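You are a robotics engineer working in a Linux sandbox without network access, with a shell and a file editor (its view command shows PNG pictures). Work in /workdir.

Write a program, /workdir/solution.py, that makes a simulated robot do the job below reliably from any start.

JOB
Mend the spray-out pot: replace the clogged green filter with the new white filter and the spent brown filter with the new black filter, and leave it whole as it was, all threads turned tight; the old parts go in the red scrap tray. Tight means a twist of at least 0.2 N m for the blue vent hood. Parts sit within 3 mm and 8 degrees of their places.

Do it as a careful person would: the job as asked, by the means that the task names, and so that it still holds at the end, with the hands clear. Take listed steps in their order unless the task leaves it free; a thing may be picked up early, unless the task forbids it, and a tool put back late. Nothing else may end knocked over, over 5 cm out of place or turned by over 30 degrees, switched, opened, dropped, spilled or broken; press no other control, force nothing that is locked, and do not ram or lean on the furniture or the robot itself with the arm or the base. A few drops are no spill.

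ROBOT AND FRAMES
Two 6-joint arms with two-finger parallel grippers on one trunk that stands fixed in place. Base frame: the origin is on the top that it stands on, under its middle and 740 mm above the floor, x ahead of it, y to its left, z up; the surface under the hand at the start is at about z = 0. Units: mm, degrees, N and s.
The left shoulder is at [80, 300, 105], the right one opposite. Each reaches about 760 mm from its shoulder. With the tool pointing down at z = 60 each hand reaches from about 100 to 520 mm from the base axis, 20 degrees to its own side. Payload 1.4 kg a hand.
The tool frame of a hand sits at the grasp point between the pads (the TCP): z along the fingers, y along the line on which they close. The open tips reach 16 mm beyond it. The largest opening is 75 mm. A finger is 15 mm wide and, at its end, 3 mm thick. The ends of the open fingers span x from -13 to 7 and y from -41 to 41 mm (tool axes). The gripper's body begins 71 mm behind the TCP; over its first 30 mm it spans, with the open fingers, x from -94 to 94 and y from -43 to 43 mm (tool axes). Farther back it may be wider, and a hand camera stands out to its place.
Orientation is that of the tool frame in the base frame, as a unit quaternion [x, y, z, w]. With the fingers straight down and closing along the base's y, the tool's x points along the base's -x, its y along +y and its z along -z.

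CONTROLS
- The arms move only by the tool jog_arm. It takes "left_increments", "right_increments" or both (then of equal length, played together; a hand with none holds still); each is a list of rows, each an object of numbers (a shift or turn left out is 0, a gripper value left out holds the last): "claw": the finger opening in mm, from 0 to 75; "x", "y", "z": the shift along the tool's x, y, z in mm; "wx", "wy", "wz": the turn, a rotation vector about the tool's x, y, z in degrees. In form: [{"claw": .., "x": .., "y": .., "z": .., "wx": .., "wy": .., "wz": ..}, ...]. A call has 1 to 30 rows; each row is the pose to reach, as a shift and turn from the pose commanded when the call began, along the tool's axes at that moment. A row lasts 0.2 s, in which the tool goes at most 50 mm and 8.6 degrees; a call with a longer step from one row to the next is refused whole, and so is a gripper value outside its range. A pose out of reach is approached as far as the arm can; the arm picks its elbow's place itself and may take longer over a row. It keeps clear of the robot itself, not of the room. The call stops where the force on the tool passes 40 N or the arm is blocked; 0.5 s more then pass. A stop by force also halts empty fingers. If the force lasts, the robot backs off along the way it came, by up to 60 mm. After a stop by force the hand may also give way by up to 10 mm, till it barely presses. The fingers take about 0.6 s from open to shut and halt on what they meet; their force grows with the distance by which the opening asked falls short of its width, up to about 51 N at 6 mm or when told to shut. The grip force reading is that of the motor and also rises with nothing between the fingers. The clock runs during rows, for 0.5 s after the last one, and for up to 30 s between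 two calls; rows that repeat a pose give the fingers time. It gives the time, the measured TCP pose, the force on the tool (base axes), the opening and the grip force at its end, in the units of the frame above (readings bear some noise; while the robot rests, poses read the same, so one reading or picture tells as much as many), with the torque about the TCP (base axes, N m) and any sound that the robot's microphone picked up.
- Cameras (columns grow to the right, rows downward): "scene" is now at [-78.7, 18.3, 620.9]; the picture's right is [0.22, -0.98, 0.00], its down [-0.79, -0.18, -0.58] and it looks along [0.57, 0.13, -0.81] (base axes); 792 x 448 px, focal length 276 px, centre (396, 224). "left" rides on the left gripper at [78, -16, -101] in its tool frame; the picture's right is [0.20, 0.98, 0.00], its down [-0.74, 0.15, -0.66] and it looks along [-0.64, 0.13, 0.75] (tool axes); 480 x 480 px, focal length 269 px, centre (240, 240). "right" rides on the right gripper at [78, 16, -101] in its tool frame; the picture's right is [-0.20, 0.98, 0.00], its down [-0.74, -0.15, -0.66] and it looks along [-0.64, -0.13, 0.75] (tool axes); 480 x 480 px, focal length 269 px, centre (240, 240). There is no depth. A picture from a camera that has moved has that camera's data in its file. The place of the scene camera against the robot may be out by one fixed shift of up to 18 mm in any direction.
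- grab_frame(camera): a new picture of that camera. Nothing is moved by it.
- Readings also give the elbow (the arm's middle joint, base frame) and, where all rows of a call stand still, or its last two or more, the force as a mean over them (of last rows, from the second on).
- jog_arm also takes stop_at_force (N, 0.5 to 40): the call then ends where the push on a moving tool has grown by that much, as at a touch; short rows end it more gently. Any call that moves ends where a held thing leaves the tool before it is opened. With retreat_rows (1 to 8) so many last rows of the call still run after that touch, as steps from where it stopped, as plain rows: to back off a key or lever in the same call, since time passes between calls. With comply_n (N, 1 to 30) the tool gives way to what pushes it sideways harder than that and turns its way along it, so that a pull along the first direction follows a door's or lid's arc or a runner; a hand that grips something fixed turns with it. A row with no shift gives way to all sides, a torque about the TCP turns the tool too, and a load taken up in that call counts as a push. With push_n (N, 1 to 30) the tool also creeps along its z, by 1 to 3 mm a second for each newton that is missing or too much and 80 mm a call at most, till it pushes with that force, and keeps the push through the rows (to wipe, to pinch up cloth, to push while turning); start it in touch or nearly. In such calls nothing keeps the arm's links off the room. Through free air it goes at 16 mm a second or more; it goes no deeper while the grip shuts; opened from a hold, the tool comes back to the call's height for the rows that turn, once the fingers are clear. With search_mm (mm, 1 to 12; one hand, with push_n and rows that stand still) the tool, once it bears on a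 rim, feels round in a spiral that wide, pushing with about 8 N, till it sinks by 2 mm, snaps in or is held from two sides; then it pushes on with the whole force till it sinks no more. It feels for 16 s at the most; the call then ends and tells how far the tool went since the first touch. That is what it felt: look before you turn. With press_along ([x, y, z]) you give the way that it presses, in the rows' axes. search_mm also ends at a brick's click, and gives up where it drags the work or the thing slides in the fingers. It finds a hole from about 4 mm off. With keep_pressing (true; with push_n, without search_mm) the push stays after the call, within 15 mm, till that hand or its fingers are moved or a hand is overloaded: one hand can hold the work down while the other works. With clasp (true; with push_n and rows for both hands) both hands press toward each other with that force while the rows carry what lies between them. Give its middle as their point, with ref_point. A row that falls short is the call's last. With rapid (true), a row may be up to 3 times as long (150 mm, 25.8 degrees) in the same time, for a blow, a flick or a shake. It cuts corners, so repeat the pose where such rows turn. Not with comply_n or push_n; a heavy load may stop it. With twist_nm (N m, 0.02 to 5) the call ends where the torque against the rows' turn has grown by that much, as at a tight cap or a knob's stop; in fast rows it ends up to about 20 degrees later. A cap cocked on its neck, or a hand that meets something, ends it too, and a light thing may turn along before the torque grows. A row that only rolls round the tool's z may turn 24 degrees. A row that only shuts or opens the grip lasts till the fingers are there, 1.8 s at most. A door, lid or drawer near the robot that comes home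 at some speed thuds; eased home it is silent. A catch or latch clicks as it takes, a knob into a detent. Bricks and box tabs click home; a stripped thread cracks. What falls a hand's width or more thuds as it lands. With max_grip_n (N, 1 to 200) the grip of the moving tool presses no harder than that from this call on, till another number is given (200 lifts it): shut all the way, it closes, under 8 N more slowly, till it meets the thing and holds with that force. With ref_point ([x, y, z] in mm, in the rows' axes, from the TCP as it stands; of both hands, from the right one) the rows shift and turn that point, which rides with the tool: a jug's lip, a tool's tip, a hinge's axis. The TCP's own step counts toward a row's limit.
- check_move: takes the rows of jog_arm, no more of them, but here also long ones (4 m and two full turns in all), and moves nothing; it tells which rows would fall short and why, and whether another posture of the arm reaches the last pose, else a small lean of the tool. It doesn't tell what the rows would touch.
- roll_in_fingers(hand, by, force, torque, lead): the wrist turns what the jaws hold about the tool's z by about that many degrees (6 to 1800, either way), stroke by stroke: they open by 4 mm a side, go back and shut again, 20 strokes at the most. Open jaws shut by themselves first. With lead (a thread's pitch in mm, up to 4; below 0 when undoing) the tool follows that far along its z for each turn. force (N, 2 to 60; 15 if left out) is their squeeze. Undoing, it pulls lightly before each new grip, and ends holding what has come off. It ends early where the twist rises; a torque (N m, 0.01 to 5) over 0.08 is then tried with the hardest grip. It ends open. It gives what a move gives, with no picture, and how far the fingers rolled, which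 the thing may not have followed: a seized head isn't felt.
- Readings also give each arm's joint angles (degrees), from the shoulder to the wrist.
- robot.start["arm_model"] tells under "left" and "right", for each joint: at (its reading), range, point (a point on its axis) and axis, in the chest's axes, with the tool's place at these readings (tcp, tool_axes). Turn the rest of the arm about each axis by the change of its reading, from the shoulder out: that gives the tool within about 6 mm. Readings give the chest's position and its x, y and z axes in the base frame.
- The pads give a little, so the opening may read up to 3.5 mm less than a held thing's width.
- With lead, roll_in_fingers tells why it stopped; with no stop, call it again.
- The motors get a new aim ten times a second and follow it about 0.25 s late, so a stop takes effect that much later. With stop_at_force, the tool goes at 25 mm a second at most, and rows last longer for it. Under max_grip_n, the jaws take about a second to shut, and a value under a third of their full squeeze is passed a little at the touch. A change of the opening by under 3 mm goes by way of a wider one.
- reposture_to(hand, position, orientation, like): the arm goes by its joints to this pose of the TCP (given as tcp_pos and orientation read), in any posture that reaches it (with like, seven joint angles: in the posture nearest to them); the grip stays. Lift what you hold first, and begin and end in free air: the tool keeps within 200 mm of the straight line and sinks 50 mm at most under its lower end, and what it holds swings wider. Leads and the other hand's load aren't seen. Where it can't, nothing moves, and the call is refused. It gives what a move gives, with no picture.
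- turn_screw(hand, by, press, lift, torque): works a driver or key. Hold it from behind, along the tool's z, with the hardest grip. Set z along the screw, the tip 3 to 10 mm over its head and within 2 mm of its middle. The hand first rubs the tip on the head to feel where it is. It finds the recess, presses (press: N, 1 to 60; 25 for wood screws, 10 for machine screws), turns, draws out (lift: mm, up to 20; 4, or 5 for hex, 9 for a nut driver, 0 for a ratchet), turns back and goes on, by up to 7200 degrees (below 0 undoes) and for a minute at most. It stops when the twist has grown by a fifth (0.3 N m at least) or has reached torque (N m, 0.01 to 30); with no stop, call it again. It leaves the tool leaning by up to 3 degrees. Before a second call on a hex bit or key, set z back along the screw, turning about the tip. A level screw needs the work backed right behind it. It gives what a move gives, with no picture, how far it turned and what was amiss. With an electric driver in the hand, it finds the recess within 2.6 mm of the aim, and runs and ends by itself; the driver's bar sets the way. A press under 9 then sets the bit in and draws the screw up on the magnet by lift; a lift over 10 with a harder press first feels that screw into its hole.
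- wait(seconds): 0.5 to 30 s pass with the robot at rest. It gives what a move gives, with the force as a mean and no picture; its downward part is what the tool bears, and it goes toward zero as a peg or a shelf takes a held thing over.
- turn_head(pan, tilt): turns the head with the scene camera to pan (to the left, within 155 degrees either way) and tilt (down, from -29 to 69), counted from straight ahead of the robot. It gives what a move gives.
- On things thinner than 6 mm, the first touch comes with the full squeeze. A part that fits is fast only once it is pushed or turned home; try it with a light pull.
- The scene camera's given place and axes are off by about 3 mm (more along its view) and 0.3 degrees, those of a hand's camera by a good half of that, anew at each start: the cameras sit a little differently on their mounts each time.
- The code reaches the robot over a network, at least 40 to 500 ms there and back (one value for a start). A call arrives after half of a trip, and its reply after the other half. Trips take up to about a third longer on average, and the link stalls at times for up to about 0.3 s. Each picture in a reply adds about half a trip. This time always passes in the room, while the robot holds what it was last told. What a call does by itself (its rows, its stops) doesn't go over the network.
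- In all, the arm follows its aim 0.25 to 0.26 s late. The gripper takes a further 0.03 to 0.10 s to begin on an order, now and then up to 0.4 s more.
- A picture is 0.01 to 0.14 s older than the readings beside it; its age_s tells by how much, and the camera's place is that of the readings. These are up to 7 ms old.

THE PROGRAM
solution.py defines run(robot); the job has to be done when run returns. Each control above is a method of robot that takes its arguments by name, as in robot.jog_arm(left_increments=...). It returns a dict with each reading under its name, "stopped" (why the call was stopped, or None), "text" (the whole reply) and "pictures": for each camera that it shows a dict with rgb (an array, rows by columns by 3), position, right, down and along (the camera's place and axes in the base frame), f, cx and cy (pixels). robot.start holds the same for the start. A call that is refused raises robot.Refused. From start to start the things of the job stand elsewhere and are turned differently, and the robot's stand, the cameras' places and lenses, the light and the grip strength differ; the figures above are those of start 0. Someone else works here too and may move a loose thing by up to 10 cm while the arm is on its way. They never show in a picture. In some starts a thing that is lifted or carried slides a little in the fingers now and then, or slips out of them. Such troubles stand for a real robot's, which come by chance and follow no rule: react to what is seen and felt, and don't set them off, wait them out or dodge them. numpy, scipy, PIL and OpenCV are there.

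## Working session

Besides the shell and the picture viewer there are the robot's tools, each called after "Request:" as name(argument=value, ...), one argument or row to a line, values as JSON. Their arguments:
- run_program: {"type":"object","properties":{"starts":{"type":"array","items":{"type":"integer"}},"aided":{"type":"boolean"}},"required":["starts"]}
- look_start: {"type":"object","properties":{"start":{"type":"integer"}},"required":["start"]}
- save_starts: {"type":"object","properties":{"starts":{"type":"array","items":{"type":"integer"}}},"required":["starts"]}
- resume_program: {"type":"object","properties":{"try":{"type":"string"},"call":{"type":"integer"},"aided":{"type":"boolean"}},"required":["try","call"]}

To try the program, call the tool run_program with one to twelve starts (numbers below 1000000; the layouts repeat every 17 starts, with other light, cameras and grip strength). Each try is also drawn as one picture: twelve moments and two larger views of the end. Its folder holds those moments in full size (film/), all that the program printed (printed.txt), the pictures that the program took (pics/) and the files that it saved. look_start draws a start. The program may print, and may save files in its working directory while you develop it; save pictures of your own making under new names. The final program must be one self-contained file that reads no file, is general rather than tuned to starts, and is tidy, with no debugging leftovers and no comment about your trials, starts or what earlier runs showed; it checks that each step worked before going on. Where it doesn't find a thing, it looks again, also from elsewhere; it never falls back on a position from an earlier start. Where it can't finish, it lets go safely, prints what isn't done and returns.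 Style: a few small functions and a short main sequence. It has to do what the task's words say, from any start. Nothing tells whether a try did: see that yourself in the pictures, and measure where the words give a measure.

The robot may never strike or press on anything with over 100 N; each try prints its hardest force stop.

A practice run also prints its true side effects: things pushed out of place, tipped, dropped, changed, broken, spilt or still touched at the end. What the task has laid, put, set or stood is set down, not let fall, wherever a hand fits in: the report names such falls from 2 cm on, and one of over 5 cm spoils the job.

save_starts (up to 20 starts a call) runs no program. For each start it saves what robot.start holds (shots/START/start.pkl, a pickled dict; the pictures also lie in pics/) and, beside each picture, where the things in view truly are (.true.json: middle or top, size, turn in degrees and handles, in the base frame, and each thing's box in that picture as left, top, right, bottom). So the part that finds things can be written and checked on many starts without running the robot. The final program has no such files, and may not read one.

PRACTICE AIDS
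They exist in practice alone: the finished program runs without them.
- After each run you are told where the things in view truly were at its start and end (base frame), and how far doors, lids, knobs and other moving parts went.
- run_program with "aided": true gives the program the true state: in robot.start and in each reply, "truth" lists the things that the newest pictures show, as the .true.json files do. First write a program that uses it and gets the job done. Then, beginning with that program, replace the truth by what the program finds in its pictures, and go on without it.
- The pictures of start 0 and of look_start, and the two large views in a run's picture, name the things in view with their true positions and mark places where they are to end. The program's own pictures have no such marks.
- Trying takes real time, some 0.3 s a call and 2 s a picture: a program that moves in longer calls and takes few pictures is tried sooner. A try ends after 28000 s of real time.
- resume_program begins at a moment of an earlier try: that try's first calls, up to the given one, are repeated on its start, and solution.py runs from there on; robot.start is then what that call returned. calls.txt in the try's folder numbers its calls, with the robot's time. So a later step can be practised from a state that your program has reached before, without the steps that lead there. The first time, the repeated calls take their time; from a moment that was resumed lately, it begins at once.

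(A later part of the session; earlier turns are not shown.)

```bash
cd /workdir; cat src/a_*.py src/b_*.py src/c_*.py
```

```text
"""Mend the spray-out pot: hood off, old filters to the scrap tray, new ones on, hood tight.

The head camera finds things roughly. Every grip and fit is then aimed with the hand's own camera,
by matching the outline of the thing to the picture, because the arms' readings are millimetres
and degrees off. The hands lean outward, as the wrist cannot point straight down at the height of
the hood, and so the hood is turned in strokes of the whole hand about the hood's axis.

Poses are 4 x 4 matrices; units are mm, degrees, N and N m.
"""
from functools import cached_property
from itertools import islice, product

import cv2
import numpy as np
from numpy.linalg import inv, norm
from scipy import ndimage
from scipy.spatial.distance import cdist
from scipy.spatial.transform import Rotation


class Trouble(Exception):
    """A step did not work."""


# ---------------------------------------------------------------- geometry

AHEAD, LEFT, UP = np.eye(3)


def frame(at=(0, 0, 0), turn=(0, 0, 0)):
    """The pose at a point, turned by a rotation vector. Takes arrays of both as well."""
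    at, turn = np.broadcast_arrays(at, turn)
    pose = np.zeros(at.shape[:-1] + (4, 4))
    axes = Rotation.from_rotvec(np.radians(turn).reshape(-1, 3)).as_matrix()
    pose[..., :3, :3], pose[..., :3, 3], pose[..., 3, 3] = axes.reshape(at.shape + (3,)), at, 1
    return pose


def spin(angle, axis=UP):
    return frame(turn=np.multiply.outer(angle, axis))


def rise(height):
    return frame(np.multiply.outer(height, UP))


def turn_of(pose):
    return Rotation.from_matrix(pose[..., :3, :3]).as_rotvec(degrees=True)


def apply(pose, points):
    return np.asarray(points, float) @ pose[:3, :3].T + pose[:3, 3]


def upright(at, axis=UP):
    """The pose at a point with z along an axis, reached by the least tilt."""
    return frame(at, angle_between(axis, UP) * unit(np.cross(UP, axis)))


def unspun(pose):
    return upright(pose[:3, 3], pose[:3, 2])


def between(start, end, count=100):
    """Poses on the straight way from one pose to another."""
    share, change = np.linspace(0, 1, count)[:, None], inv(start) @ end
    return start @ frame(share * change[:3, 3], share * turn_of(change))


def apart(a, b):
    return norm(a[:3, 3] - b[:3, 3])


def unit(v):
    return v / (norm(v, axis=-1, keepdims=True) + 1e-9)


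def heading_of(v):
    return np.degrees(np.arctan2(v[..., 1], v[..., 0]))


def angle_between(a, b):
    return np.degrees(np.arccos(np.clip(unit(a) @ unit(b), -1, 1)))


def circle(count):
    angles = np.linspace(0, 2 * np.pi, count, endpoint=False)
    return np.c_[np.cos(angles), np.sin(angles), np.zeros(count)]


def grid(xs, ys):
    return np.stack(np.meshgrid(xs, ys, 0.0, indexing='ij'), axis=-1)[:, :, 0]


# ---------------------------------------------------------------- shapes

ANY, DARK, BRIGHT, LIGHT_LINE, DARK_LINE = range(5)  # how an edge looks; DARK: darker inside


class Shape:
    """The edges that a thing shows. They run anticlockwise as seen, with the thing on their left.

    drums (x, radius, bottom, top) are solid and hide edges; rings (x, y, radius, z, look) are level
    circles; sides (x, radius, bottom, top, look) are a drum's contours; lines are (start, end, look).
    """

    def __init__(self, drums=(), rings=(), sides=(), lines=()):
        self.drums, self.rings, self.sides, self.lines = drums, rings, sides, lines

    def edges(self, eye):
        """Points, directions and looks of the edges that are visible from eye."""
        runs, lines = [], list(self.lines)
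        for x, y, radius, z, look in self.rings:
            out = circle(int(np.clip(3 * radius, 10, 72)))
            runs.append(([x, y, z] + radius * out, out[:, [1, 0, 2]] * [-1, 1, 0], [look] * len(out)))
        for (x, radius, bottom, top, look), way in product(self.sides, (1, -1)):
            to_eye = eye[:2] - [x, 0]
            angle = np.arctan2(to_eye[1], to_eye[0]) + way * np.arccos(min(radius / norm(to_eye), 1))
            ends = [(x + radius * np.cos(angle), radius * np.sin(angle), z) for z in (bottom, top)]
            lines.append((*ends[::way], look))
        for start, end, look in lines:
            span = np.subtract(end, start)
            count = int(np.clip(norm(span) / 3, 2, 16))
            along = (np.arange(count)[:, None] + 0.5) / count
            runs.append((start + along * span, np.tile(unit(span), (count, 1)), [look] * count))
        points, directions, looks = (np.concatenate(column) for column in zip(*runs))
        seen, ray = np.ones(len(points), bool), eye - points
        for x, radius, bottom, top in self.drums:
            enter, leave = np.sort(([bottom + 0.4, top - 0.4] - points[:, 2:]) / ray[:, 2:]).clip(0, 1).T
            off = points[:, :2] - [x, 0]
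            nearest = np.clip(-(off * ray[:, :2]).sum(1) / (ray[:, :2] ** 2).sum(1), enter, leave)
            seen &= (leave <= enter) | (norm(off + nearest[:, None] * ray[:, :2], axis=1) > radius - 0.4)
        return points[seen], directions[seen], looks[seen]


def chain(corners, look):
    return [(a, b, look) for a, b in zip(corners, corners[1:])]


# The pot's origin is the foot of its post, on top of the threaded neck; x points away from the fork.
POST_FOOT, POST_HEIGHT, HOOD_SEAT, THREAD_LENGTH = 106, 33, -8, 6
POT_DRUMS = [(0, 8, 0, 31), (0, 24, -8, 0), (-17, 48, -24, -9), (-17, 43, -84, -24), (-17, 47, -96, -83),
             (-17, 66, -106, -96)]
POT_RINGS = [(-17, 0, 47.8, -10.7, ANY), (-17, 0, 47.9, -23.7, DARK), (-17, 0, 66.2, -96.4, ANY),
             (-17, 0, 66, -106, DARK), (-17, 0, 47, -96.3, DARK)]
POT_SIDES = [(-17, 48, -24, -10, ANY)]
HOODED_POT = Shape(POT_DRUMS + [(0, 29, -8, 44)], POT_RINGS, POT_SIDES + [(0, 29, 0, 36, ANY)] * 2)
POST_RINGS = [(0, 0, 8, z, DARK_LINE) for z in (7, 15, 23)] + [(0, 0, 24, 0, ANY)]
OPEN_POTS = [Shape(POT_DRUMS + [(0, 22.5, 0, stack)] * bool(stack), POT_RINGS + POST_RINGS,
                   POT_SIDES + [(0, 8, 0, 30, ANY)] + [(0, 22.5, 0, stack, ANY)] * 2 * bool(stack))
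             for stack in (0, 16, 32)]

# A filter's and the hood's origin is the middle of its underside.
FILTER_DRUMS = [(0, 22.2, 0.5, 15.2)]
WHITE_FILTER = Shape(FILTER_DRUMS, [(0, 0, 22.3, 15.1, ANY), (0, 0, 8.8, 14.9, DARK), (0, 0, 22.4, 0, ANY)],
                     [(0, 22, 2, 14, ANY)])
DARK_FILTER = Shape(FILTER_DRUMS, [(0, 0, 21.5, 16, DARK), (0, 0, 22.5, 14.2, BRIGHT), (0, 0, 8.8, 14.9, ANY),
                                   (0, 0, 22.4, 1.3, DARK)], [(0, 21.3, 2, 14, ANY)])
HOOD = Shape([(0, 28.6, 0, 45.5)],
             [(0, 0, 28.7, 45.3, ANY), (0, 0, 29.3, 0.5, ANY)] + [(x, y, 3, 46, DARK) for x, y, _ in 17 * circle(8)],
             [(0, 29, 2, 44, ANY)])

# The leaflet's origin is the middle of its foot; it leans back toward x.
LEAFLET_TOP, LEAFLET_SIDE = np.array([151, 0, 263]), 213 * LEFT
LEAFLET = Shape(lines=chain([LEAFLET_SIDE, -LEAFLET_SIDE, LEAFLET_TOP - LEAFLET_SIDE, LEAFLET_TOP + LEAFLET_SIDE,
                             LEAFLET_SIDE], BRIGHT))

# The contour of one finger in the tool frame, y counted outward from its pad.
FINGER = np.array([[-44.5, 0.7, -34.6], [-6.9, 0, 14.5], [5.6, 0, 15.2], [7.1, 2.1, 14.1], [7.7, 6.6, -13.4],
                   [-4.6, 31.7, -46.1]])


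def finger_contours(gap):
    one = FINGER + gap / 2 * LEFT
    return one[::-1], one * [1, -1, 1]


# ---------------------------------------------------------------- seeing

CELL = 2.5
PLAN = grid(np.arange(-60, 640, CELL), np.arange(-600, 600, CELL))  # the table from above
WORKSPACE = (PLAN[..., 0] > 20) & (norm(abs(PLAN) - [60, 300, 0], axis=-1) < 540)


class View:
    """A picture with its camera. free marks the pixels that the hand leaves clear, region the table to search."""
    region = WORKSPACE

    def __init__(self, picture, shift=(0, 0, 0)):
        axes = Rotation.from_matrix(np.array([picture['right'], picture['down'], picture['along']]).T)
        self.pose = frame(np.add(picture['position'], shift), axes.as_rotvec(degrees=True))
        self.focal, self.centre = picture['f'], np.array([picture['cx'], picture['cy']]) - 0.5
        self.rgb = cv2.GaussianBlur(picture['rgb'].astype(np.float32), (0, 0), 0.6)
        self.grey = self.rgb.mean(axis=2)
        self.free = np.pad(np.ones(np.subtract(self.grey.shape, 6), np.uint8), 3)

    def project(self, points):
        local = apply(inv(self.pose), points)
        return local[..., :2] / np.maximum(local[..., 2:], 1) * self.focal + self.centre

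    def cover(self, points):
        hull = cv2.convexHull(self.project(points).reshape(-1, 2).round().astype(np.int32))
        cv2.fillConvexPoly(self.free, hull, 0)
        cv2.polylines(self.free, [hull], True, 0, 3)

    @staticmethod
    def sample(image, pixels):
        count = pixels.size // 2
        rows = np.resize(pixels.astype(np.float32), (count // 1024 + 1, 1024, 2))
        values = cv2.remap(image, rows, None, cv2.INTER_LINEAR).reshape(-1, *image.shape[2:])
        return values[:count].reshape(pixels.shape[:-1] + image.shape[2:])

    def at(self, image, points):
        return self.sample(image, self.project(points))

    @cached_property
    def tones(self):
        """Lightness, redness and blueness as logarithms, against the table's colour."""
        red, green, blue = np.moveaxis(np.log(self.rgb + 4), -1, 0)
        tones = np.dstack([np.log(self.grey + 4), red - green, blue - green])
        table = self.at(tones, PLAN[WORKSPACE & (self.at(self.free, PLAN) > 0) & (PLAN[..., 0] < 450)])
        greyish = table[(table[:, 1] < 0.45) & (table[:, 0] > 3.7)]
        return tones - np.median(greyish if len(greyish) else tones.reshape(-1, 3), axis=0)

    def trace(self, shape, pose):
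        """The shape's edges: points, their pixels, outward normals in the picture, looks."""
        points, directions, looks = shape.edges(apply(inv(pose), self.pose[:3, 3]))
        pixels = self.project(apply(pose, points))
        along = unit(self.project(apply(pose, points + directions)) - pixels)
        return points, pixels, along[:, ::-1] * [-1, 1], looks

    def contrast(self, pixels, normals, looks, reach):
        """Offsets along the normals, and how well the picture shows each edge at them."""
        offsets = np.arange(-reach - 2, reach + 2.1, 0.5)
        grey = self.sample(self.grey, pixels[..., None, :] + offsets[:, None] * normals[:, None])
        step = grey[..., 6:-2] - grey[..., 2:-6]
        inner, outer = grey[..., 4:-4] - grey[..., :-8], grey[..., 4:-4] - grey[..., 8:]
        found = np.choose(looks[:, None], [abs(step), step, -step, np.minimum(inner, outer),
                                           -np.maximum(inner, outer)])
        return offsets[4:-4], found / (grey.mean(axis=-1, keepdims=True) + 10)

    def nearest_edges(self, pixels, normals, looks, reach):
        """How far along its normal each edge lies, and a weight for it."""
        offsets, found = self.contrast(pixels, normals, looks, reach + 0.5)
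        peaks = np.where(found[:, 1:-1] >= np.maximum(found[:, :-2], found[:, 2:]), found[:, 1:-1], 0).clip(0)
        best = np.argmax(np.sqrt(peaks) * np.exp(-0.5 * (offsets[1:-1] / reach) ** 2), axis=1)
        rows = np.arange(len(best))
        a, b, c = (found[rows, best + k] for k in range(3))
        fraction = np.clip((c - a) / np.maximum(2 * b - a - c, 1e-6), -1, 1)
        return offsets[best + 1] + fraction / 4, np.clip((peaks[rows, best] - 0.03) / 0.15, 0, 1)


def fit(view, shape, start, spread, reaches=(5, 4, 3, 2, 1.5, 1.5)):
    """Draw a pose onto the picture's edges. spread: how far its shift and turn may plausibly be off.

    Returns the share of the outline that matches, and the pose.
    """
    change, stiffness = np.zeros(6), np.array(spread, float) ** -2
    for reach in reaches:
        trials = change + 0.1 * np.eye(7, 6, -1)
        pose, *nearby = start @ frame(trials[:, :3], trials[:, 3:])
        traced = view.trace(shape, pose)
        shown = view.sample(view.free, traced[1]) > 0
        if shown.mean() < 0.3:
            return 0.0, start
        points, pixels, normals, looks = (column[shown] for column in traced)
        offsets, weights = view.nearest_edges(pixels, normals, looks, reach)
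        slopes = 10 * ((view.project([apply(near, points) for near in nearby]) - pixels) * normals).sum(axis=2).T
        step = np.zeros(6)
        for _ in range(4):
            trust = 0.5 * weights / (1 + (4 * (offsets - slopes @ step) / reach) ** 2)
            step = np.linalg.solve(slopes.T @ (trust[:, None] * slopes) + np.diag(stiffness),
                                   slopes.T @ (trust * offsets) - stiffness * change)
        change += step
    match = np.mean(weights * np.exp(-((offsets - slopes @ step) / 0.7) ** 2))
    return float(match), start @ frame(change[:3], change[3:])


def best_of(scored):
    return max(scored, key=lambda entry: entry[0], default=(0.0, None))


def search(view, shape, guesses, radius, spread):
    """Slide each guessed pose about within a radius, fit the likeliest, return the best match and pose."""
    steps = CELL * np.arange(-(radius // CELL), radius // CELL + 1)
    shifts = grid(steps, steps).reshape(-1, 3)
    starts = []
    for guess in guesses:
        points, _, normals, looks = (column[::2] for column in view.trace(shape, guess))
        pixels = view.project(apply(guess, points) + shifts[:, None])
        shown = view.sample(view.free, pixels) > 0
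        strength = np.clip(view.contrast(pixels, normals, looks, 1.5)[1].max(axis=-1) / 0.3, 0, 1)
        scores = (strength * shown).sum(axis=1) / np.maximum(shown.sum(axis=1), 0.5 * len(points))
        for _ in range(2):
            best = scores.argmax()
            starts.append((scores[best], frame(shifts[best]) @ guess))
            scores[norm(shifts - shifts[best], axis=1) < 6] = 0
    starts.sort(key=lambda entry: -entry[0])
    return best_of(fit(view, shape, pose, spread) for score, pose in starts[:6] if score > 0)


def patches(view, image, z, inside, outside, least, count, headings=(0,), size=40, region=None):
    """Poses at height z where the image is higher inside than outside (tests on x and y), best first."""
    shown = view.at(view.free, PLAN + z * UP).astype(np.float32)
    plan = view.at(image.astype(np.float32), PLAN + z * UP) * shown
    steps = np.arange(-size, size + 1, CELL)

    def mean_over(test, heading):
        kernel = test(*apply(spin(-heading), grid(steps, steps)).T[:2]).T.astype(np.float32)
        return cv2.filter2D(plan, -1, kernel) / np.maximum(cv2.filter2D(shown, -1, kernel), kernel.sum() / 2)

    scores = np.array([mean_over(inside, heading) - mean_over(outside, heading) for heading in headings])
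    best = scores.max(axis=0) * (region or view.region)
    peaks = np.argwhere((best == ndimage.maximum_filter(best, 13)) & (best > least))
    return [frame(PLAN[i, j] + z * UP, headings[scores[:, i, j].argmax()] * UP)
            for i, j in sorted(peaks, key=lambda cell: -best[tuple(cell)])[:count]]


def band(inner, outer):
    return lambda x, y: (np.hypot(x, y) >= inner) & (np.hypot(x, y) <= outer)
```

```bash
cd /workdir; cat src/d_*.py src/e_*.py
```

```text
# ---------------------------------------------------------------- things

CLOSE, WIDE = 7.5, 30  # how far from its last place a thing is sought


def balls(centres, radius):
    """Rows of x, y, z and radius: the room that something takes up."""
    centres = np.reshape(centres, (-1, 3))
    return np.c_[centres, np.broadcast_to(radius, len(centres))]


class Thing:
    """Something on the table; pose is where it was last seen."""
    pose = None

    def room(self, pose):
        return balls(apply(pose, self.bulk[:, :3]), self.bulk[:, 3])

    def has_colour(self, view, pose):
        return True

    def surest(self, view, matches):
        return best_of((match, pose) for match, pose in matches if match >= self.sure and self.has_colour(view, pose))

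    def see(self, view, radius):
        """Look for it within a radius of its last place; unless that is a close one, then anywhere in the view."""
        match, pose = (0, None) if self.pose is None else self.near(view, self.pose, radius)
        if radius > CLOSE and not self.surest(view, [(match, pose)])[0]:
            match, pose = self.surest(view, self.anywhere(view))
        if match >= self.likely:
            self.pose = pose
        return match >= self.likely


class Leaflet(Thing):
    name, likely, sure = 'leaflet', 0.5, 0.6
    bulk = balls(grid(np.linspace(0, 1, 11), np.linspace(-1, 1, 15)) @ [LEAFLET_TOP, LEAFLET_SIDE, UP], 15)

    def near(self, view, pose, radius):
        return fit(view, LEAFLET, pose, (10, radius, 8, 0.3, 0.5, 3), (12, 8, 6, 4, 3, 2))

    def anywhere(self, view):
        feet = patches(view, view.tones[..., 0].clip(-0.2, 0.5), 0, lambda x, y: (abs(x - 7) < 6) & (abs(y) < 213),
                       lambda x, y: (abs(x + 7) < 6) & (abs(y) < 213), 0.05, 5, range(-66, 67, 3), 220, True)
        return [self.near(view, foot @ frame(slide * LEFT), 30) for foot in feet for slide in (-50, -25, 0, 25, 50)]

    def table_in_front(self):
        x, y, _ = np.moveaxis(apply(inv(self.pose), PLAN), -1, 0)
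        return WORKSPACE & ((x < -15) | (abs(y) > 230 + x))


class Filter(Thing):
    radius, height, grip_height, squeeze, opening = 22.5, 16, 7, 15, 64
    likely, sure, spread = 0.3, 0.43, (5, 5, 5, 8, 8, 1)
    variants = np.r_[[np.eye(4)], rise(8) @ frame(turn=18 * circle(6)) @ rise(-8)]
    bulk = balls(15 * circle(8) + 8 * UP, 9)

    def __init__(self, colour):
        self.colour, self.name = colour, colour + ' filter'
        self.shape = WHITE_FILTER if colour == 'white' else DARK_FILTER

    def tones_at(self, view, pose, radius=15.5):
        return np.median(view.at(view.tones, apply(pose, radius * circle(24) + 15.5 * UP)), axis=0)

    def has_colour(self, view, pose):
        """All filters have the same light rim, which tells black from white in shadow."""
        light, red, blue = self.tones_at(view, pose)
        dark = light < self.tones_at(view, pose, 22)[0] - 0.2
        plain, stained = max(abs(red), abs(blue)) < 0.25, blue < -0.25 and dark
        return {'white': plain and not dark and light > -0.8, 'black': plain and dark and light < -0.4,
                'green': stained and red <= 0.2, 'brown': stained and red > 0.2}[self.colour]

    def near(self, view, pose, radius):
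        return search(view, self.shape, pose @ self.variants, radius, self.spread)

    def anywhere(self, view):
        light, _, blue = np.moveaxis(view.tones, -1, 0)
        if self.colour == 'white':
            tops = patches(view, light, 19, band(11, 19), lambda x, y: band(0, 7)(x, y) | band(26, 28)(x, y), 0.1, 10)
        else:
            lack = light if self.colour == 'black' else blue
            tops = patches(view, -lack.clip(-1.2, 0), 19, band(11, 19), band(27, 36), 0.1, 20)
        return [self.near(view, top @ rise(-self.height), 5) for top in tops]


class Hood(Thing):
    name, shape = 'hood', HOOD
    radius, height, grip_height, squeeze, opening = 29, 46, 28, 35, 75
    likely, sure, spread = 0.4, 0.5, (5, 5, 5, 4, 4, 10)
    variants = spin(np.arange(-18, 19, 9))
    bulk = balls([17 * circle(8) + z * UP for z in (12, 34)], 13)

    def near(self, view, pose, radius):
        return search(view, HOOD, pose @ self.variants, radius, self.spread)

    def anywhere(self, view):
        blue = (view.tones[..., 2] - view.tones[..., 1]).clip(0, 1)
        return [self.near(view, top @ rise(-self.height), 12) for z in (0, POST_FOOT + HOOD_SEAT)
                for top in patches(view, blue, z + self.height, band(0, 28), band(33, 40), 0.15, 3)]


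class Pot(Thing):
    """parts lists what sits on it, from the bottom up."""
    name, likely, sure, spread = 'pot', 0.35, 0.42, (6, 6, 6, 3, 3, 10)
    bulk = np.r_[balls(36 * circle(12) + [-17, 0, -21], 13), balls(56 * circle(12) + [-17, 0, -100], 11),
                 balls([(-17, 0, -55)], 48), balls([(0, 0, 8), (0, 0, 24), (-44, 0, -3), (-50, 0, 1)], 9),
                 balls(np.linspace((-60, 0, 5), (-105, 0, 12), 6), 5), balls([(-112, 0, 24), (-120, 0, 32)], 14)]

    def __init__(self, filters, hood):
        self.parts, self.hood = [*filters, hood], hood

    def seat(self, part):
        """Where a part comes to lie when it is put on."""
        below = self.parts.index(part) if part in self.parts else len(self.parts)
        return self.pose @ rise(HOOD_SEAT + THREAD_LENGTH if part is self.hood else part.height * below)

    def holds(self, part):
        return part in self.parts

    def see(self, view, radius):
        found = self.see_by_hood(view, radius) if self.holds(self.hood) else super().see(view, radius)
        for part in self.parts:
            if found and part is not self.hood:
                part.pose = self.seat(part)
        return found

    def see_by_hood(self, view, radius):
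        if not self.hood.see(view, radius):
            return False
        starts = unspun(self.hood.pose) @ rise(-HOOD_SEAT - THREAD_LENGTH / 2) @ spin(np.arange(0, 360, 20))
        match, self.pose = best_of(fit(view, HOODED_POT, start, (0.3, 0.3, 3, 1, 1, 10)) for start in starts)
        return match >= self.likely

    def near(self, view, pose, radius, turns=(-15, 0, 15)):
        return search(view, OPEN_POTS[len(self.parts)], pose @ spin(turns), radius, self.spread)

    def anywhere(self, view):
        lids = patches(view, -view.tones[..., 0].clip(-0.8, 0), 80, band(0, 45), band(70, 80), 0.3, 4, size=80)
        return [self.near(view, lid @ spin(turn) @ frame((17, 0, 26)), 25, (-20, 0, 20))
                for lid in lids for turn in range(0, 360, 60)]


class Tray(Thing):
    name, slot = 'scrap tray', frame((0, 0, 0))
    bulk = balls(np.concatenate([np.linspace(a, b, 14, endpoint=False) for a, b, _ in chain(
        [(82, 67, 14), (-82, 67, 14), (-82, -67, 14), (82, -67, 14), (82, 67, 14)], ANY)]), 8)

    def seat(self, part):
        return self.slot

    def holds(self, part):
        return (abs(apply(inv(self.pose), part.pose[:3, 3])) < [70, 55, 25]).all()

    def see(self, view, radius):
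        """Lay its outline over the red in the picture, and pick the emptier half of it."""
        red = (view.tones[..., 1] > 0.45) * (view.free > 0) * np.float32(1)
        votes, steps = view.at(2 * red - view.free, PLAN + 18 * UP), np.arange(-110, 111, CELL)
        headings, scores = np.arange(0, 180, 4), []
        for heading in headings:
            outline = (abs(apply(spin(-heading), grid(steps, steps))) < [84, 69, 1]).all(axis=-1)
            scores.append(cv2.filter2D(votes, -1, np.float32(outline / outline.sum())) * WORKSPACE)
            if self.pose is not None:
                scores[-1] += 0.08 * np.cos(np.radians(heading - heading_of(self.pose[:, 0]))) ** 2
                scores[-1] -= 0.0005 * norm(PLAN - self.pose[:3, 3], axis=-1).clip(0, 100)
        turn, i, j = np.unravel_index(np.argmax(scores), np.shape(scores))
        if scores[turn][i, j] < 0.35:
            return False
        self.pose = frame(PLAN[i, j], headings[turn] * UP)
        taken = (view.free > 0) * np.float32((view.tones[..., 1] < 0.45) | (view.tones[..., 2] < -0.3))
        self.slot = min(self.pose @ frame([(-36, 0, 4), (36, 0, 4)]), key=lambda slot: view.at(
            taken, apply(slot, np.r_[12 * circle(12), 20 * circle(24)] + 10 * UP)).sum() + 0.1 * apart(slot, self.slot))
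        return True


class Spot(Thing):
    """A bare patch of table, clear of the other things and handy for both arms."""
    name = 'free spot'

    def __init__(self, view, things):
        light, red, blue = np.moveaxis(view.tones, -1, 0)
        bare = (ndimage.gaussian_gradient_magnitude(light, 1) < 0.035) & (light > -0.8) & (np.hypot(red, blue) < 0.2)
        clear = CELL * ndimage.distance_transform_edt(view.at(bare * view.free, PLAN) * (PLAN[..., 0] > 50))
        scores = 4 * clear.clip(0, 60) - 0.15 * norm(abs(PLAN) - [60, -300, 0], axis=-1).clip(380)
        for thing in things:
            scores += norm(PLAN - thing.pose[:3, 3] * [1, 1, 0], axis=-1).clip(0, 150)
        self.pose = frame(PLAN.reshape(-1, 3)[scores.argmax()])

    def seat(self, part):
        return self.pose

    def holds(self, part):
        return part.pose[2, 3] < 30

    def see(self, view, radius):
        return True


# ---------------------------------------------------------------- arms

# For each joint: the step from the joint before it, its axis, and the range that is used.
JOINTS = [((0, 0, 0), UP, -140, 140), ((20, 0, 0), LEFT, -50, 118), ((0, 0, 264.1), LEFT, 30, 175),
          ((-59.9, 0, 245), LEFT, -88, 88), ((0, 0, 73.7), AHEAD, -88, 88), ((0, 0, 0), UP, -118, 118)]
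WRIST_TO_TOOL = np.array([44, 0, 166.6])
GRIP_POINT = np.array([1.5, 0, 13])  # between the very tips, as the filters are flat
CAMERA = np.array([78, 16, -98])


class Arm:
    def __init__(self, robot, side):
        self.robot, self.side, self.sign = robot, side, 1 if side == 'right' else -1
        self.base = np.array([60, -300 * self.sign, 105])
        self.part, self.held = None, None  # what it holds, and the pose of that in the tool frame
        self.parked, self.bearing = False, False
        self.read(robot.start)
        fingers = Shape(lines=[line for contour in finger_contours(self.gap) for line in chain(contour, DARK)])
        _, seen = fit(View(robot.start['pictures'][side]), fingers, self.pose, (2, 2, 2, 0.01, 0.01, 0.01),
                      (8, 6, 4, 3, 2, 1.5))
        self.camera_shift = (inv(seen) @ self.pose)[:3, 3]

    def read(self, reply):
        turn = Rotation.from_quat(reply[self.side + '_orientation']).as_rotvec(degrees=True)
        self.pose, self.gap = frame(reply[self.side + '_tcp_pos'], turn), reply[self.side + '_finger_gap']
        self.reply = reply

    def take(self, part, pose):
        """Note that a part is in the fingers, and where."""
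        held = inv(self.pose) @ pose
        self.part, self.held = part, held @ spin(heading_of(-held[0]))

    def view(self):
        """A picture from the hand. It also tells how a held part now sits in the fingers."""
        picture = self.robot.grab_frame(camera=self.side)['pictures'][self.side]
        view, part = View(picture, self.pose[:3, :3] @ self.camera_shift), self.part
        if part:
            match, pose = part.near(view, self.pose @ self.held, CLOSE)
            if match >= part.likely:
                self.take(part, pose)
            view.cover(apply(self.pose @ self.held, [(part.radius + 1) * circle(24) + z * UP for z in (0, part.height)]))
        for contour in finger_contours(self.gap):
            view.cover(apply(self.pose, contour))
        view.cover(apply(self.pose, grid([-60, 20], [-70, 70]) - 55 * UP))
        return view

    def joints(self, tools):
        """The joint angles for an array of tool poses."""
        wrist = tools[:, :3, 3] - tools[:, :3, :3] @ WRIST_TO_TOOL - self.base
        swing = heading_of(wrist)
        pitch, yaw, roll = Rotation.from_matrix((spin(-swing) @ tools)[:, :3, :3]).as_euler('YXZ').T
        out, up = norm(wrist[:, :2], axis=1) - 20 - 73.7 * np.sin(pitch), wrist[:, 2] - 73.7 * np.cos(pitch)
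        bend = np.arccos(np.clip((out ** 2 + up ** 2 - 264.1 ** 2 - 252.2 ** 2) / (2 * 264.1 * 252.2), -1, 1))
        shoulder = np.arctan2(out, up) - np.arctan2(252.2 * np.sin(bend), 264.1 + 252.2 * np.cos(bend))
        elbow = bend + np.arctan2(59.9, 245)
        return np.c_[swing, np.degrees([shoulder, elbow, pitch % (2 * np.pi) - shoulder - elbow, yaw, roll]).T]

    def links(self, joints):
        """The poses of the links, and last of the tool, for an array of joint angles."""
        poses = [frame(self.base)]
        for (step, axis, _, _), angles in zip(JOINTS, joints.T):
            poses.append(poses[-1] @ frame(step, np.outer(angles, axis)))
        return poses[1:] + [poses[-1] @ frame(WRIST_TO_TOOL)]

    def room(self, joints, gap, extra=np.empty((0, 4))):
        """Balls round the arm, for an array of joint angles; extra ones may be given in the tool frame."""
        _, upper, fore, _, _, _, tool = self.links(joints)
        finger = np.array([(4, 2, 12, 3), (-4, 2, 12, 3), (-4, 5, -8, 10), (-20, 12, -42, 22)]) + [0, gap / 2, 0, 0]
        hand = balls([CAMERA * [1, self.sign, 1], (35, 0, -100), (-43, 0, -100), (-44, 0, -165)], [24, 28, 52, 42])
        pieces = [(upper, balls(np.linspace(0, 264, 6)[:, None] * UP, 42)),
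                  (fore, balls(np.linspace((-60, 0, 60), (-60, 0, 245), 4), 38)),
                  (tool, np.r_[hand, finger, finger * [1, -1, 1, 1], extra])]
        return np.hstack([np.dstack([local[:, :3] @ link[:, :3, :3].swapaxes(1, 2) + link[:, None, :3, 3],
                                     np.tile(local[:, 3], (len(joints), 1))]) for link, local in pieces])

    def send(self, poses, claws, **options):
        """One row for each pose. They are taken from the measured pose, which cancels the arm's sag."""
        steps = inv(self.pose) @ poses
        rows = [dict(zip(('x', 'y', 'z', 'wx', 'wy', 'wz'), row)) for row in np.c_[steps[:, :3, 3], turn_of(steps)].tolist()]
        if claws is not None:
            rows = [dict(row, claw=float(claws)) for row in rows]
        self.read(self.robot.jog_arm(**{self.side + '_increments': rows}, **options))
        self.parked, self.bearing = False, 'push_n' in options and not self.reply['stopped']
        if self.part and self.gap < 2 * self.part.radius - 8:
            part, self.part = self.part, None
            part.pose = None
            raise Trouble(f'the {part.name} slipped out of the fingers')

    def follow(self, path, pace=30, turn_pace=6, claw=None, **options):
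        """Go along a dense path of poses, so many mm and degrees a row. Returns why it stopped, if so."""
        moves = inv(path[:-1]) @ path[1:]
        effort = np.cumsum(np.maximum(norm(moves[:, :3, 3], axis=1) / pace, norm(turn_of(moves), axis=1) / turn_pace))
        marks = np.linspace(0, effort[-1], int(effort[-1]) + 2)[1:]
        rows = path[1:][np.searchsorted(effort, marks)]
        for batch in np.array_split(rows, len(rows) // 30 + 1):
            self.send(batch, claw, **options)
            if self.reply['stopped']:
                return self.reply['stopped']

    def move(self, goal, pace=12, **options):
        return self.follow(between(self.pose, goal), pace, **options)

    def set_fingers(self, gap, **options):
        """Open or shut them. A push is taken back meanwhile, or the soft arm would drop."""
        self.send(np.array([rise(4 * self.bearing) @ self.pose] * 2), gap, **options)

    def pressing(self, force):
        return {'push_n': force, 'press_along': (-self.pose[2, :3]).tolist()}

    def press(self, force, depth=0):
        """Sink softly, through about so much free air at the most, till the hand bears down with a force."""
        self.send(np.array([self.pose] * min(int(depth / 2.2) + 5, 30)), None, **self.pressing(force))

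    def back_off(self):
        self.move(rise(np.clip(225 - self.pose[2, 3], 1, 55)) @ self.pose, 8)
```

```bash
cd /workdir; cat src/f_*.py src/g_*.py src/h_*.py
```

```text
# ---------------------------------------------------------------- planning

HEAD_POLE = balls(np.linspace((-20, 0, 0), (-60, 0, 500), 12), [58] + [35] * 11)
LEANS, HEADINGS, STROKE = (12, 16, 20, 24, 28, 32, 36), np.arange(-105, 106, 15), 90
TOO_TIGHT, HOVER = 6, 55


def hold(part, lean):
    """The pose that a part is meant to have in the tool frame."""
    return frame(GRIP_POINT) @ inv(frame(part.grip_height * UP, (180 - lean) * LEFT))


def tool_for(place, heading, held):
    """The tool pose, facing a heading, that goes with a held part being at a place."""
    return unspun(place) @ spin(heading) @ inv(held)


def tightness(arm, joints, gap, obstacles, load=np.empty((0, 4))):
    """For each set of joint angles, how near the arm comes to things and to its limits: 0 is roomy."""
    room = arm.room(joints, gap, load)
    upper_arm, others = room[:, :6], room[:, 6:]
    centres, radii = others[..., :3], others[0, :, 3]
    clear = (cdist(centres.reshape(-1, 3), obstacles[:, :3]) - obstacles[:, 3]).min(axis=1).reshape(len(joints), -1)
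    own = norm(centres[:, 4:, None] - upper_arm[:, None, :, :3], axis=-1).min(axis=2) - upper_arm[0, 0, 3]
    clear[:, 4:] = np.minimum(clear[:, 4:], own)
    clear = np.minimum(clear, centres[..., 2] + np.where(radii < 20, 20, -12))
    limits = np.array([joint[2:] for joint in JOINTS]).T
    margins = np.c_[(clear - radii) / np.clip(radii, 6, 22), (joints - limits[0] - 2) / 6, (limits[1] - 2 - joints) / 6]
    return ((1 - margins).clip(0) ** 2).sum(axis=1) + TOO_TIGHT * (margins[:, -12:].min(axis=1) < 0)


def best_heading(arm, part, place, held, obstacles, turning=False):
    """The cost and heading of the roomiest way down to a place; turning asks room for strokes too."""
    headings = heading_of(place[:3, 3] - arm.base) + HEADINGS
    tools = rise([0, 25, HOVER])[:, None] @ tool_for(place, headings, held)
    costs = tightness(arm, arm.joints(tools.reshape(-1, 4, 4)), part.opening, obstacles).reshape(3, -1)
    strokes = ndimage.maximum_filter1d(costs[0], STROKE // 15 + 1, mode='constant', cval=np.inf) if turning else 0
    costs = costs.max(axis=0) + strokes + (HEADINGS / 120) ** 2 + (norm((place[:3, 3] - arm.base)[:2]) / 500) ** 4
    return costs.min(), headings[costs.argmin()]


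def postures(arm, swings, reaches=(170, 230, 300, 370), heights=(190, 240, 290), leans=(25, 42)):
    """Joint angles with the hand held high."""
    tools = [frame(arm.base * [1, 1, 0]) @ spin(swing) @ frame((reach, 0, z), (180 - lean) * LEFT)
             for swing, reach, z, lean in product(swings, reaches, heights, leans)]
    return arm.joints(np.array(tools))


def route(arm, goal, obstacles):
    """A dense path of tool poses to a goal: straight in the joints, or by way of a high posture."""
    start, end = arm.joints(np.array([arm.pose, goal]))
    high = postures(arm, [start[0], end[0]]).reshape(2, -1, 6)
    plans = [[start, end]] + [[start, *way, end] for a, b in zip(*high) for way in ([a], [b], [a, b])]

    def sampled(plan, count):
        lengths = np.cumsum([0, *norm(np.diff(plan, axis=0) * [1, 1, 1, 0.5, 0.5, 0.3], axis=1)])
        return np.array([np.interp(np.linspace(0, lengths[-1], count), lengths, q) for q in np.transpose(plan)]).T, lengths[-1]

    load = arm.part.room(arm.held) if arm.part else np.empty((0, 4))
    scores = []
    for joints, length in (sampled(plan, 40) for plan in plans):
        costs = tightness(arm, joints, arm.gap, obstacles, load)
        scores.append(length * (0.1 + costs.mean()) + 30 * costs.max())
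    return arm.links(sampled(plans[np.argmin(scores)], 400)[0])[-1]


# ---------------------------------------------------------------- the bench

class Bench:
    """The robot and what it knows of the things before it."""

    def __init__(self, robot):
        self.robot, self.arms = robot, [Arm(robot, side) for side in ('left', 'right')]
        self.green, self.brown, self.white, self.black = map(Filter, ('green', 'brown', 'white', 'black'))
        self.hood, self.tray, self.leaflet = Hood(), Tray(), Leaflet()
        self.pot = Pot([self.green, self.brown], self.hood)
        self.things = [self.leaflet, self.pot, self.tray, self.hood, self.green, self.brown, self.white, self.black]

    def other(self, arm):
        return self.arms[arm is self.arms[0]]

    def obstacles(self, arm, ignored=None, alone=False):
        """Balls round all that an arm could hit; alone leaves out the other arm."""
        other = self.other(arm)
        rooms = [thing.room(thing.pose) for thing in self.things
                 if thing.pose is not None and thing not in (ignored, arm.part)]
        return np.vstack([HEAD_POLE, *rooms] + ([] if alone else [other.room(other.joints(other.pose[None]), 75)[0]]))

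    def travel(self, arm, goal, claw=None):
        stopped = arm.follow(route(arm, goal, self.obstacles(arm)), claw=claw)
        if stopped or apart(arm.pose, goal) > 20:
            raise Trouble(f'the {arm.side} hand was held up on its way')

    def withdraw(self, arm, swing=0):
        """Hold a hand high and close in, swung inward by about so much."""
        choices = postures(arm, arm.sign * (swing - np.array([0, 10, 20, 35])), (220, 180), (200, 230), (20, 30))
        costs = tightness(arm, choices, 75, self.obstacles(arm)) + 0.02 * np.arange(len(choices))
        self.travel(arm, arm.links(choices)[-1][costs.argmin()])
        arm.parked = swing == 0

    def park(self, *arms):
        for arm in arms:
            if not arm.parked:
                self.withdraw(arm)

    def head_view(self):
        return View(self.robot.grab_frame(camera='scene')['pictures']['scene'])

    def views(self):
        """Ever more thorough looks over the table."""
        yield self.head_view()
        self.park(*self.arms)
        yield self.head_view()
        for arm in self.arms:
            for swing in (-25, 25, 60, 90):
                self.withdraw(arm, swing)
                yield arm.view()
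                yield self.head_view()
            self.park(arm)

    def sees(self, thing, view):
        """Seek a thing all over a view, but not among the leaflet's pictures."""
        if self.leaflet.pose is not None:
            view.region = self.leaflet.table_in_front()
        return thing.see(view, WIDE)

    def find(self, thing):
        if not any(self.sees(thing, view) for view in self.views()):
            thing.pose = None
            raise Trouble(f'the {thing.name} is nowhere to be seen')

    def locate(self, *things):
        """Find those things whose place is not known. A part that has fallen may have landed on the pot."""
        pot = self.pot
        for thing in (pot, *things):
            if thing.pose is None and thing in (pot, self.tray):
                self.find(thing)
            elif thing.pose is None:
                thing.pose = pot.seat(thing)
                self.find(thing)
                if apart(thing.pose, pot.seat(thing)) < 40:
                    pot.parts.append(thing)

    def lose(self, part):
        part.pose = None
        if self.pot.holds(part):
            self.pot.parts.remove(part)

    def free_spot(self):
        return Spot(self.head_view(), [thing for thing in (self.pot, self.hood, self.white, self.black)
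                                       if thing.pose is not None])


# ---------------------------------------------------------------- steps

UNDO, DO_UP = 1, -1
PUSH, TIGHT = 13, 0.35  # the push keeps the pot from turning along with the hood
RETRIES = np.array([(0, 0, 0), (0, 0, 0), (2.5, 0, 0), (-2.5, 0, 0), (0, 2.5, 0), (0, -2.5, 0)])


def survey(bench):
    """Draw both hands back and note where everything is."""
    for _ in range(2):
        view = bench.head_view()
        for thing in (bench.leaflet, bench.pot, bench.tray, bench.white, bench.black):
            bench.sees(thing, view)
        bench.park(*bench.arms)
    bench.locate(bench.tray, bench.white, bench.black)


def choose_arm(bench, part, places, turning):
    """The arm that serves some places best, set to the lean that suits them; None if there is none."""
    choices = []
    for arm, lean in product(bench.arms, LEANS):
        obstacles = bench.obstacles(arm, part, alone=True)
        costs = [best_heading(arm, part, place, hold(part, lean), obstacles, turning and place is part.pose)[0]
                 for place in places]
        if max(costs) < TOO_TIGHT:
            choices.append((-sum(costs) - ((lean - 20) / 20) ** 2, (arm, lean)))
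    if choices:
        arm, lean = best_of(choices)[1]
        arm.held = hold(part, lean)
        return arm


def reach_over(bench, arm, part, thing, place, turning=False):
    """Bring the hand above place(), till a look at the thing from there confirms it. Returns the heading."""
    for _ in range(4):
        bench.park(bench.other(arm))
        aimed = place()
        cost, heading = best_heading(arm, part, aimed, arm.held, bench.obstacles(arm, part), turning)
        if cost >= TOO_TIGHT:
            break
        bench.travel(arm, rise(HOVER + 10) @ tool_for(aimed, heading, arm.held), None if arm.part else part.opening)
        if not bench.sees(thing, arm.view()):
            bench.find(thing)
        elif apart(aimed, place()) < 35:
            return heading
    raise Trouble(f'the {arm.side} hand cannot get at the {thing.name}')


def close_in(arm, thing, place, heading, height, tolerance):
    """Move and look by turns, till the hand is truly so high above place()."""
    for _ in range(3):
        aimed = place()
        stopped = arm.move(tool_for(aimed @ rise(height), heading, arm.held))
        if stopped or not thing.see(arm.view(), CLOSE) or apart(aimed, place()) > 15:
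            raise Trouble(f'the {thing.name} is not where it was')
        if apart(arm.pose, tool_for(place() @ rise(height), heading, arm.held)) < tolerance:
            return


def get_at(bench, part, *places):
    """Set open fingers round a part, with an arm that also serves some places. Returns arm and heading."""
    source = bench.pot if bench.pot.holds(part) else part
    screwed = source is bench.pot and part is bench.hood
    arm = choose_arm(bench, part, [part.pose, *places], screwed) or choose_arm(bench, part, [part.pose], screwed)
    if not arm:
        raise Trouble(f'neither hand can get at the {part.name}')
    heading = reach_over(bench, arm, part, source, lambda: part.pose, screwed)
    close_in(arm, source, lambda: part.pose, heading, 20, 6)
    close_in(arm, source, lambda: part.pose, heading, 0, 3)
    return arm, heading


def grip(arm, part):
    arm.set_fingers(0, max_grip_n=part.squeeze)
    if abs(arm.gap - 2 * part.radius + 1) > 5:
        raise Trouble(f'the fingers did not close on the {part.name}')


def let_go(arm, opening=75):
    arm.part = None
    arm.set_fingers(opening)
    arm.back_off()


def strokes(bench, arm, heading, way):
    """Grip the hood again and again, and yield the path of each stroke."""
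    hood, angles = bench.hood, heading + way * STROKE * np.array([0, 0.5, -0.5])
    seen = []
    for before, angle in zip([heading, *angles], angles):
        arm.follow(tool_for(hood.pose, np.linspace(before, angle, 100), arm.held))
        if not hood.see(arm.view(), CLOSE):
            raise Trouble('the hood is not where it was')
        seen.append([*hood.pose[:3, 3], *turn_of(unspun(hood.pose))])
    # The hood seems to move as the hand goes round it, so the stroke follows a curve through the three looks.
    sweep = np.linspace(angles[2], angles[1], 101)
    curve = np.vander(sweep, 3) @ np.polyfit(angles, seen, 2)
    path = frame(curve[:, :3], curve[:, 3:]) @ spin(sweep) @ inv(arm.held)
    while True:
        close_in(arm, hood, lambda: hood.pose, sweep[0], 0, 2.5)
        path = frame(tool_for(hood.pose, sweep[0], arm.held)[:3, 3] - path[0, :3, 3]) @ path
        grip(arm, hood)
        yield path
        arm.set_fingers(hood.opening)
        arm.follow(path[norm(path[:, :3, :3] - arm.pose[:3, :3], axis=(1, 2)).argmin() + 1::-1])


def turn_pressing(arm, path, **options):
    arm.press(PUSH)
    return arm.follow(path, turn_pace=4, **arm.pressing(PUSH), **options)


def unscrew(bench, arm, heading):
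    """Turn the hood back by well over its two turns, and lift it a little to see that the pot stays."""
    pot, hood = bench.pot, bench.hood
    paths = strokes(bench, arm, heading, UNDO)
    turn_pressing(arm, next(paths))
    for _ in range(8):
        arm.follow(next(paths))
    arm.follow(next(paths)[:51])
    pot.see(arm.view(), CLOSE)
    stood = pot.pose
    pot.parts.remove(hood)
    arm.take(hood, arm.pose @ arm.held)
    arm.move(rise(25) @ arm.pose, 5)
    if not pot.see(arm.view(), CLOSE) or apart(pot.pose, stood) > 12:
        arm.press(4, 25)
        arm.part = None
        pot.parts.append(hood)
        raise Trouble('the hood is still on its thread')


def pick_up(bench, part, goal):
    pot = bench.pot
    arm, heading = get_at(bench, part, goal.seat(part))
    if pot.holds(part) and part is bench.hood:
        unscrew(bench, arm, heading)
    else:
        grip(arm, part)
        arm.take(part, arm.pose @ arm.held)
        if pot.holds(part):
            pot.parts.remove(part)
    arm.back_off()
    return arm


def put_on_post(bench, arm, part, heading):
    """Aim from just above the post and let the part sink; if it catches, lift it and aim again."""
    pot = bench.pot
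    top = POST_HEIGHT - (pot.seat(part) - pot.pose)[2, 3]
    for offset in apply(spin(heading), RETRIES):
        def place():
            return frame(offset) @ pot.seat(part)

        close_in(arm, pot, place, heading, top + 20, 8)
        close_in(arm, pot, place, heading, top + 9, 4)
        arm.move(tool_for(place() @ rise(top + 4), heading, arm.held))
        arm.press(4, top + 4)
        if (arm.pose @ arm.held)[2, 3] < pot.seat(part)[2, 3] + 6:
            return pot.parts.append(part)
    raise Trouble(f'the {part.name} does not go onto the pot')


def put_down(bench, arm, goal):
    part = arm.part
    heading = reach_over(bench, arm, part, goal, lambda: goal.seat(part))
    if goal is bench.pot:
        put_on_post(bench, arm, part, heading)
    else:
        arm.move(rise(30) @ tool_for(frame(goal.seat(part)[:3, 3]), heading, arm.held))
        arm.press(4, 50)
    part.pose = arm.pose @ arm.held
    let_go(arm, part.opening)
    view = arm.view()
    if not (part.see(view, CLOSE) and goal.see(view, CLOSE) and goal.holds(part)):
        bench.lose(part)
        raise Trouble(f'the {part.name} has not stayed in its place')


def bring(bench, part, goal=None):
    """Take a part to the pot, the tray, or else a free spot on the table."""
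    bench.locate(part, goal or part)
    goal = goal or bench.free_spot()
    if not goal.holds(part):
        put_down(bench, pick_up(bench, part, goal), goal)


def screw_on(bench):
    """Put the hood on, and turn it till two strokes in a row meet the twist and it is seen to be down."""
    hood, pot = bench.hood, bench.pot
    bring(bench, hood, pot)
    arm, heading = get_at(bench, hood)
    stops = 0
    for path in islice(strokes(bench, arm, heading, DO_UP), 13):
        stops = stops + 1 if turn_pressing(arm, path, twist_nm=TIGHT) else 0
        if stops == 2:
            break
    let_go(arm)
    if not pot.see(arm.view(), CLOSE):
        raise Trouble('the pot is not where it was')
    if stops < 2 or (hood.pose - pot.pose)[2, 3] > HOOD_SEAT + 3:
        bring(bench, hood)
        raise Trouble('the hood does not run down its thread')


def free_hands(bench):
    """Set down what a hand holds, and get the fingers clear."""
    for arm in bench.arms:
        if arm.part:
            arm.back_off()
            put_down(bench, arm, bench.free_spot())
        elif not arm.parked:
            let_go(arm)
    bench.park(*bench.arms)


def persist(bench, step, *arguments):
    for attempt in range(6):
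        try:
            if attempt:
                free_hands(bench)
            step(bench, *arguments)
            return True
        except (Trouble, bench.robot.Refused) as trouble:
            print(trouble)
    return False


def run(robot):
    bench = Bench(robot)
    steps = [('find the things', survey),
             ('take the hood off', bring, bench.hood),
             ('scrap the brown filter', bring, bench.brown, bench.tray),
             ('scrap the green filter', bring, bench.green, bench.tray),
             ('fit the white filter', bring, bench.white, bench.pot),
             ('fit the black filter', bring, bench.black, bench.pot),
             ('screw the hood on tight', screw_on)]
    while steps and persist(bench, *steps[0][1:]):
        steps.pop(0)
    persist(bench, free_hands)
    print('Not done: ' + ', '.join(step[0] for step in steps) if steps else 'The pot is mended.')
```

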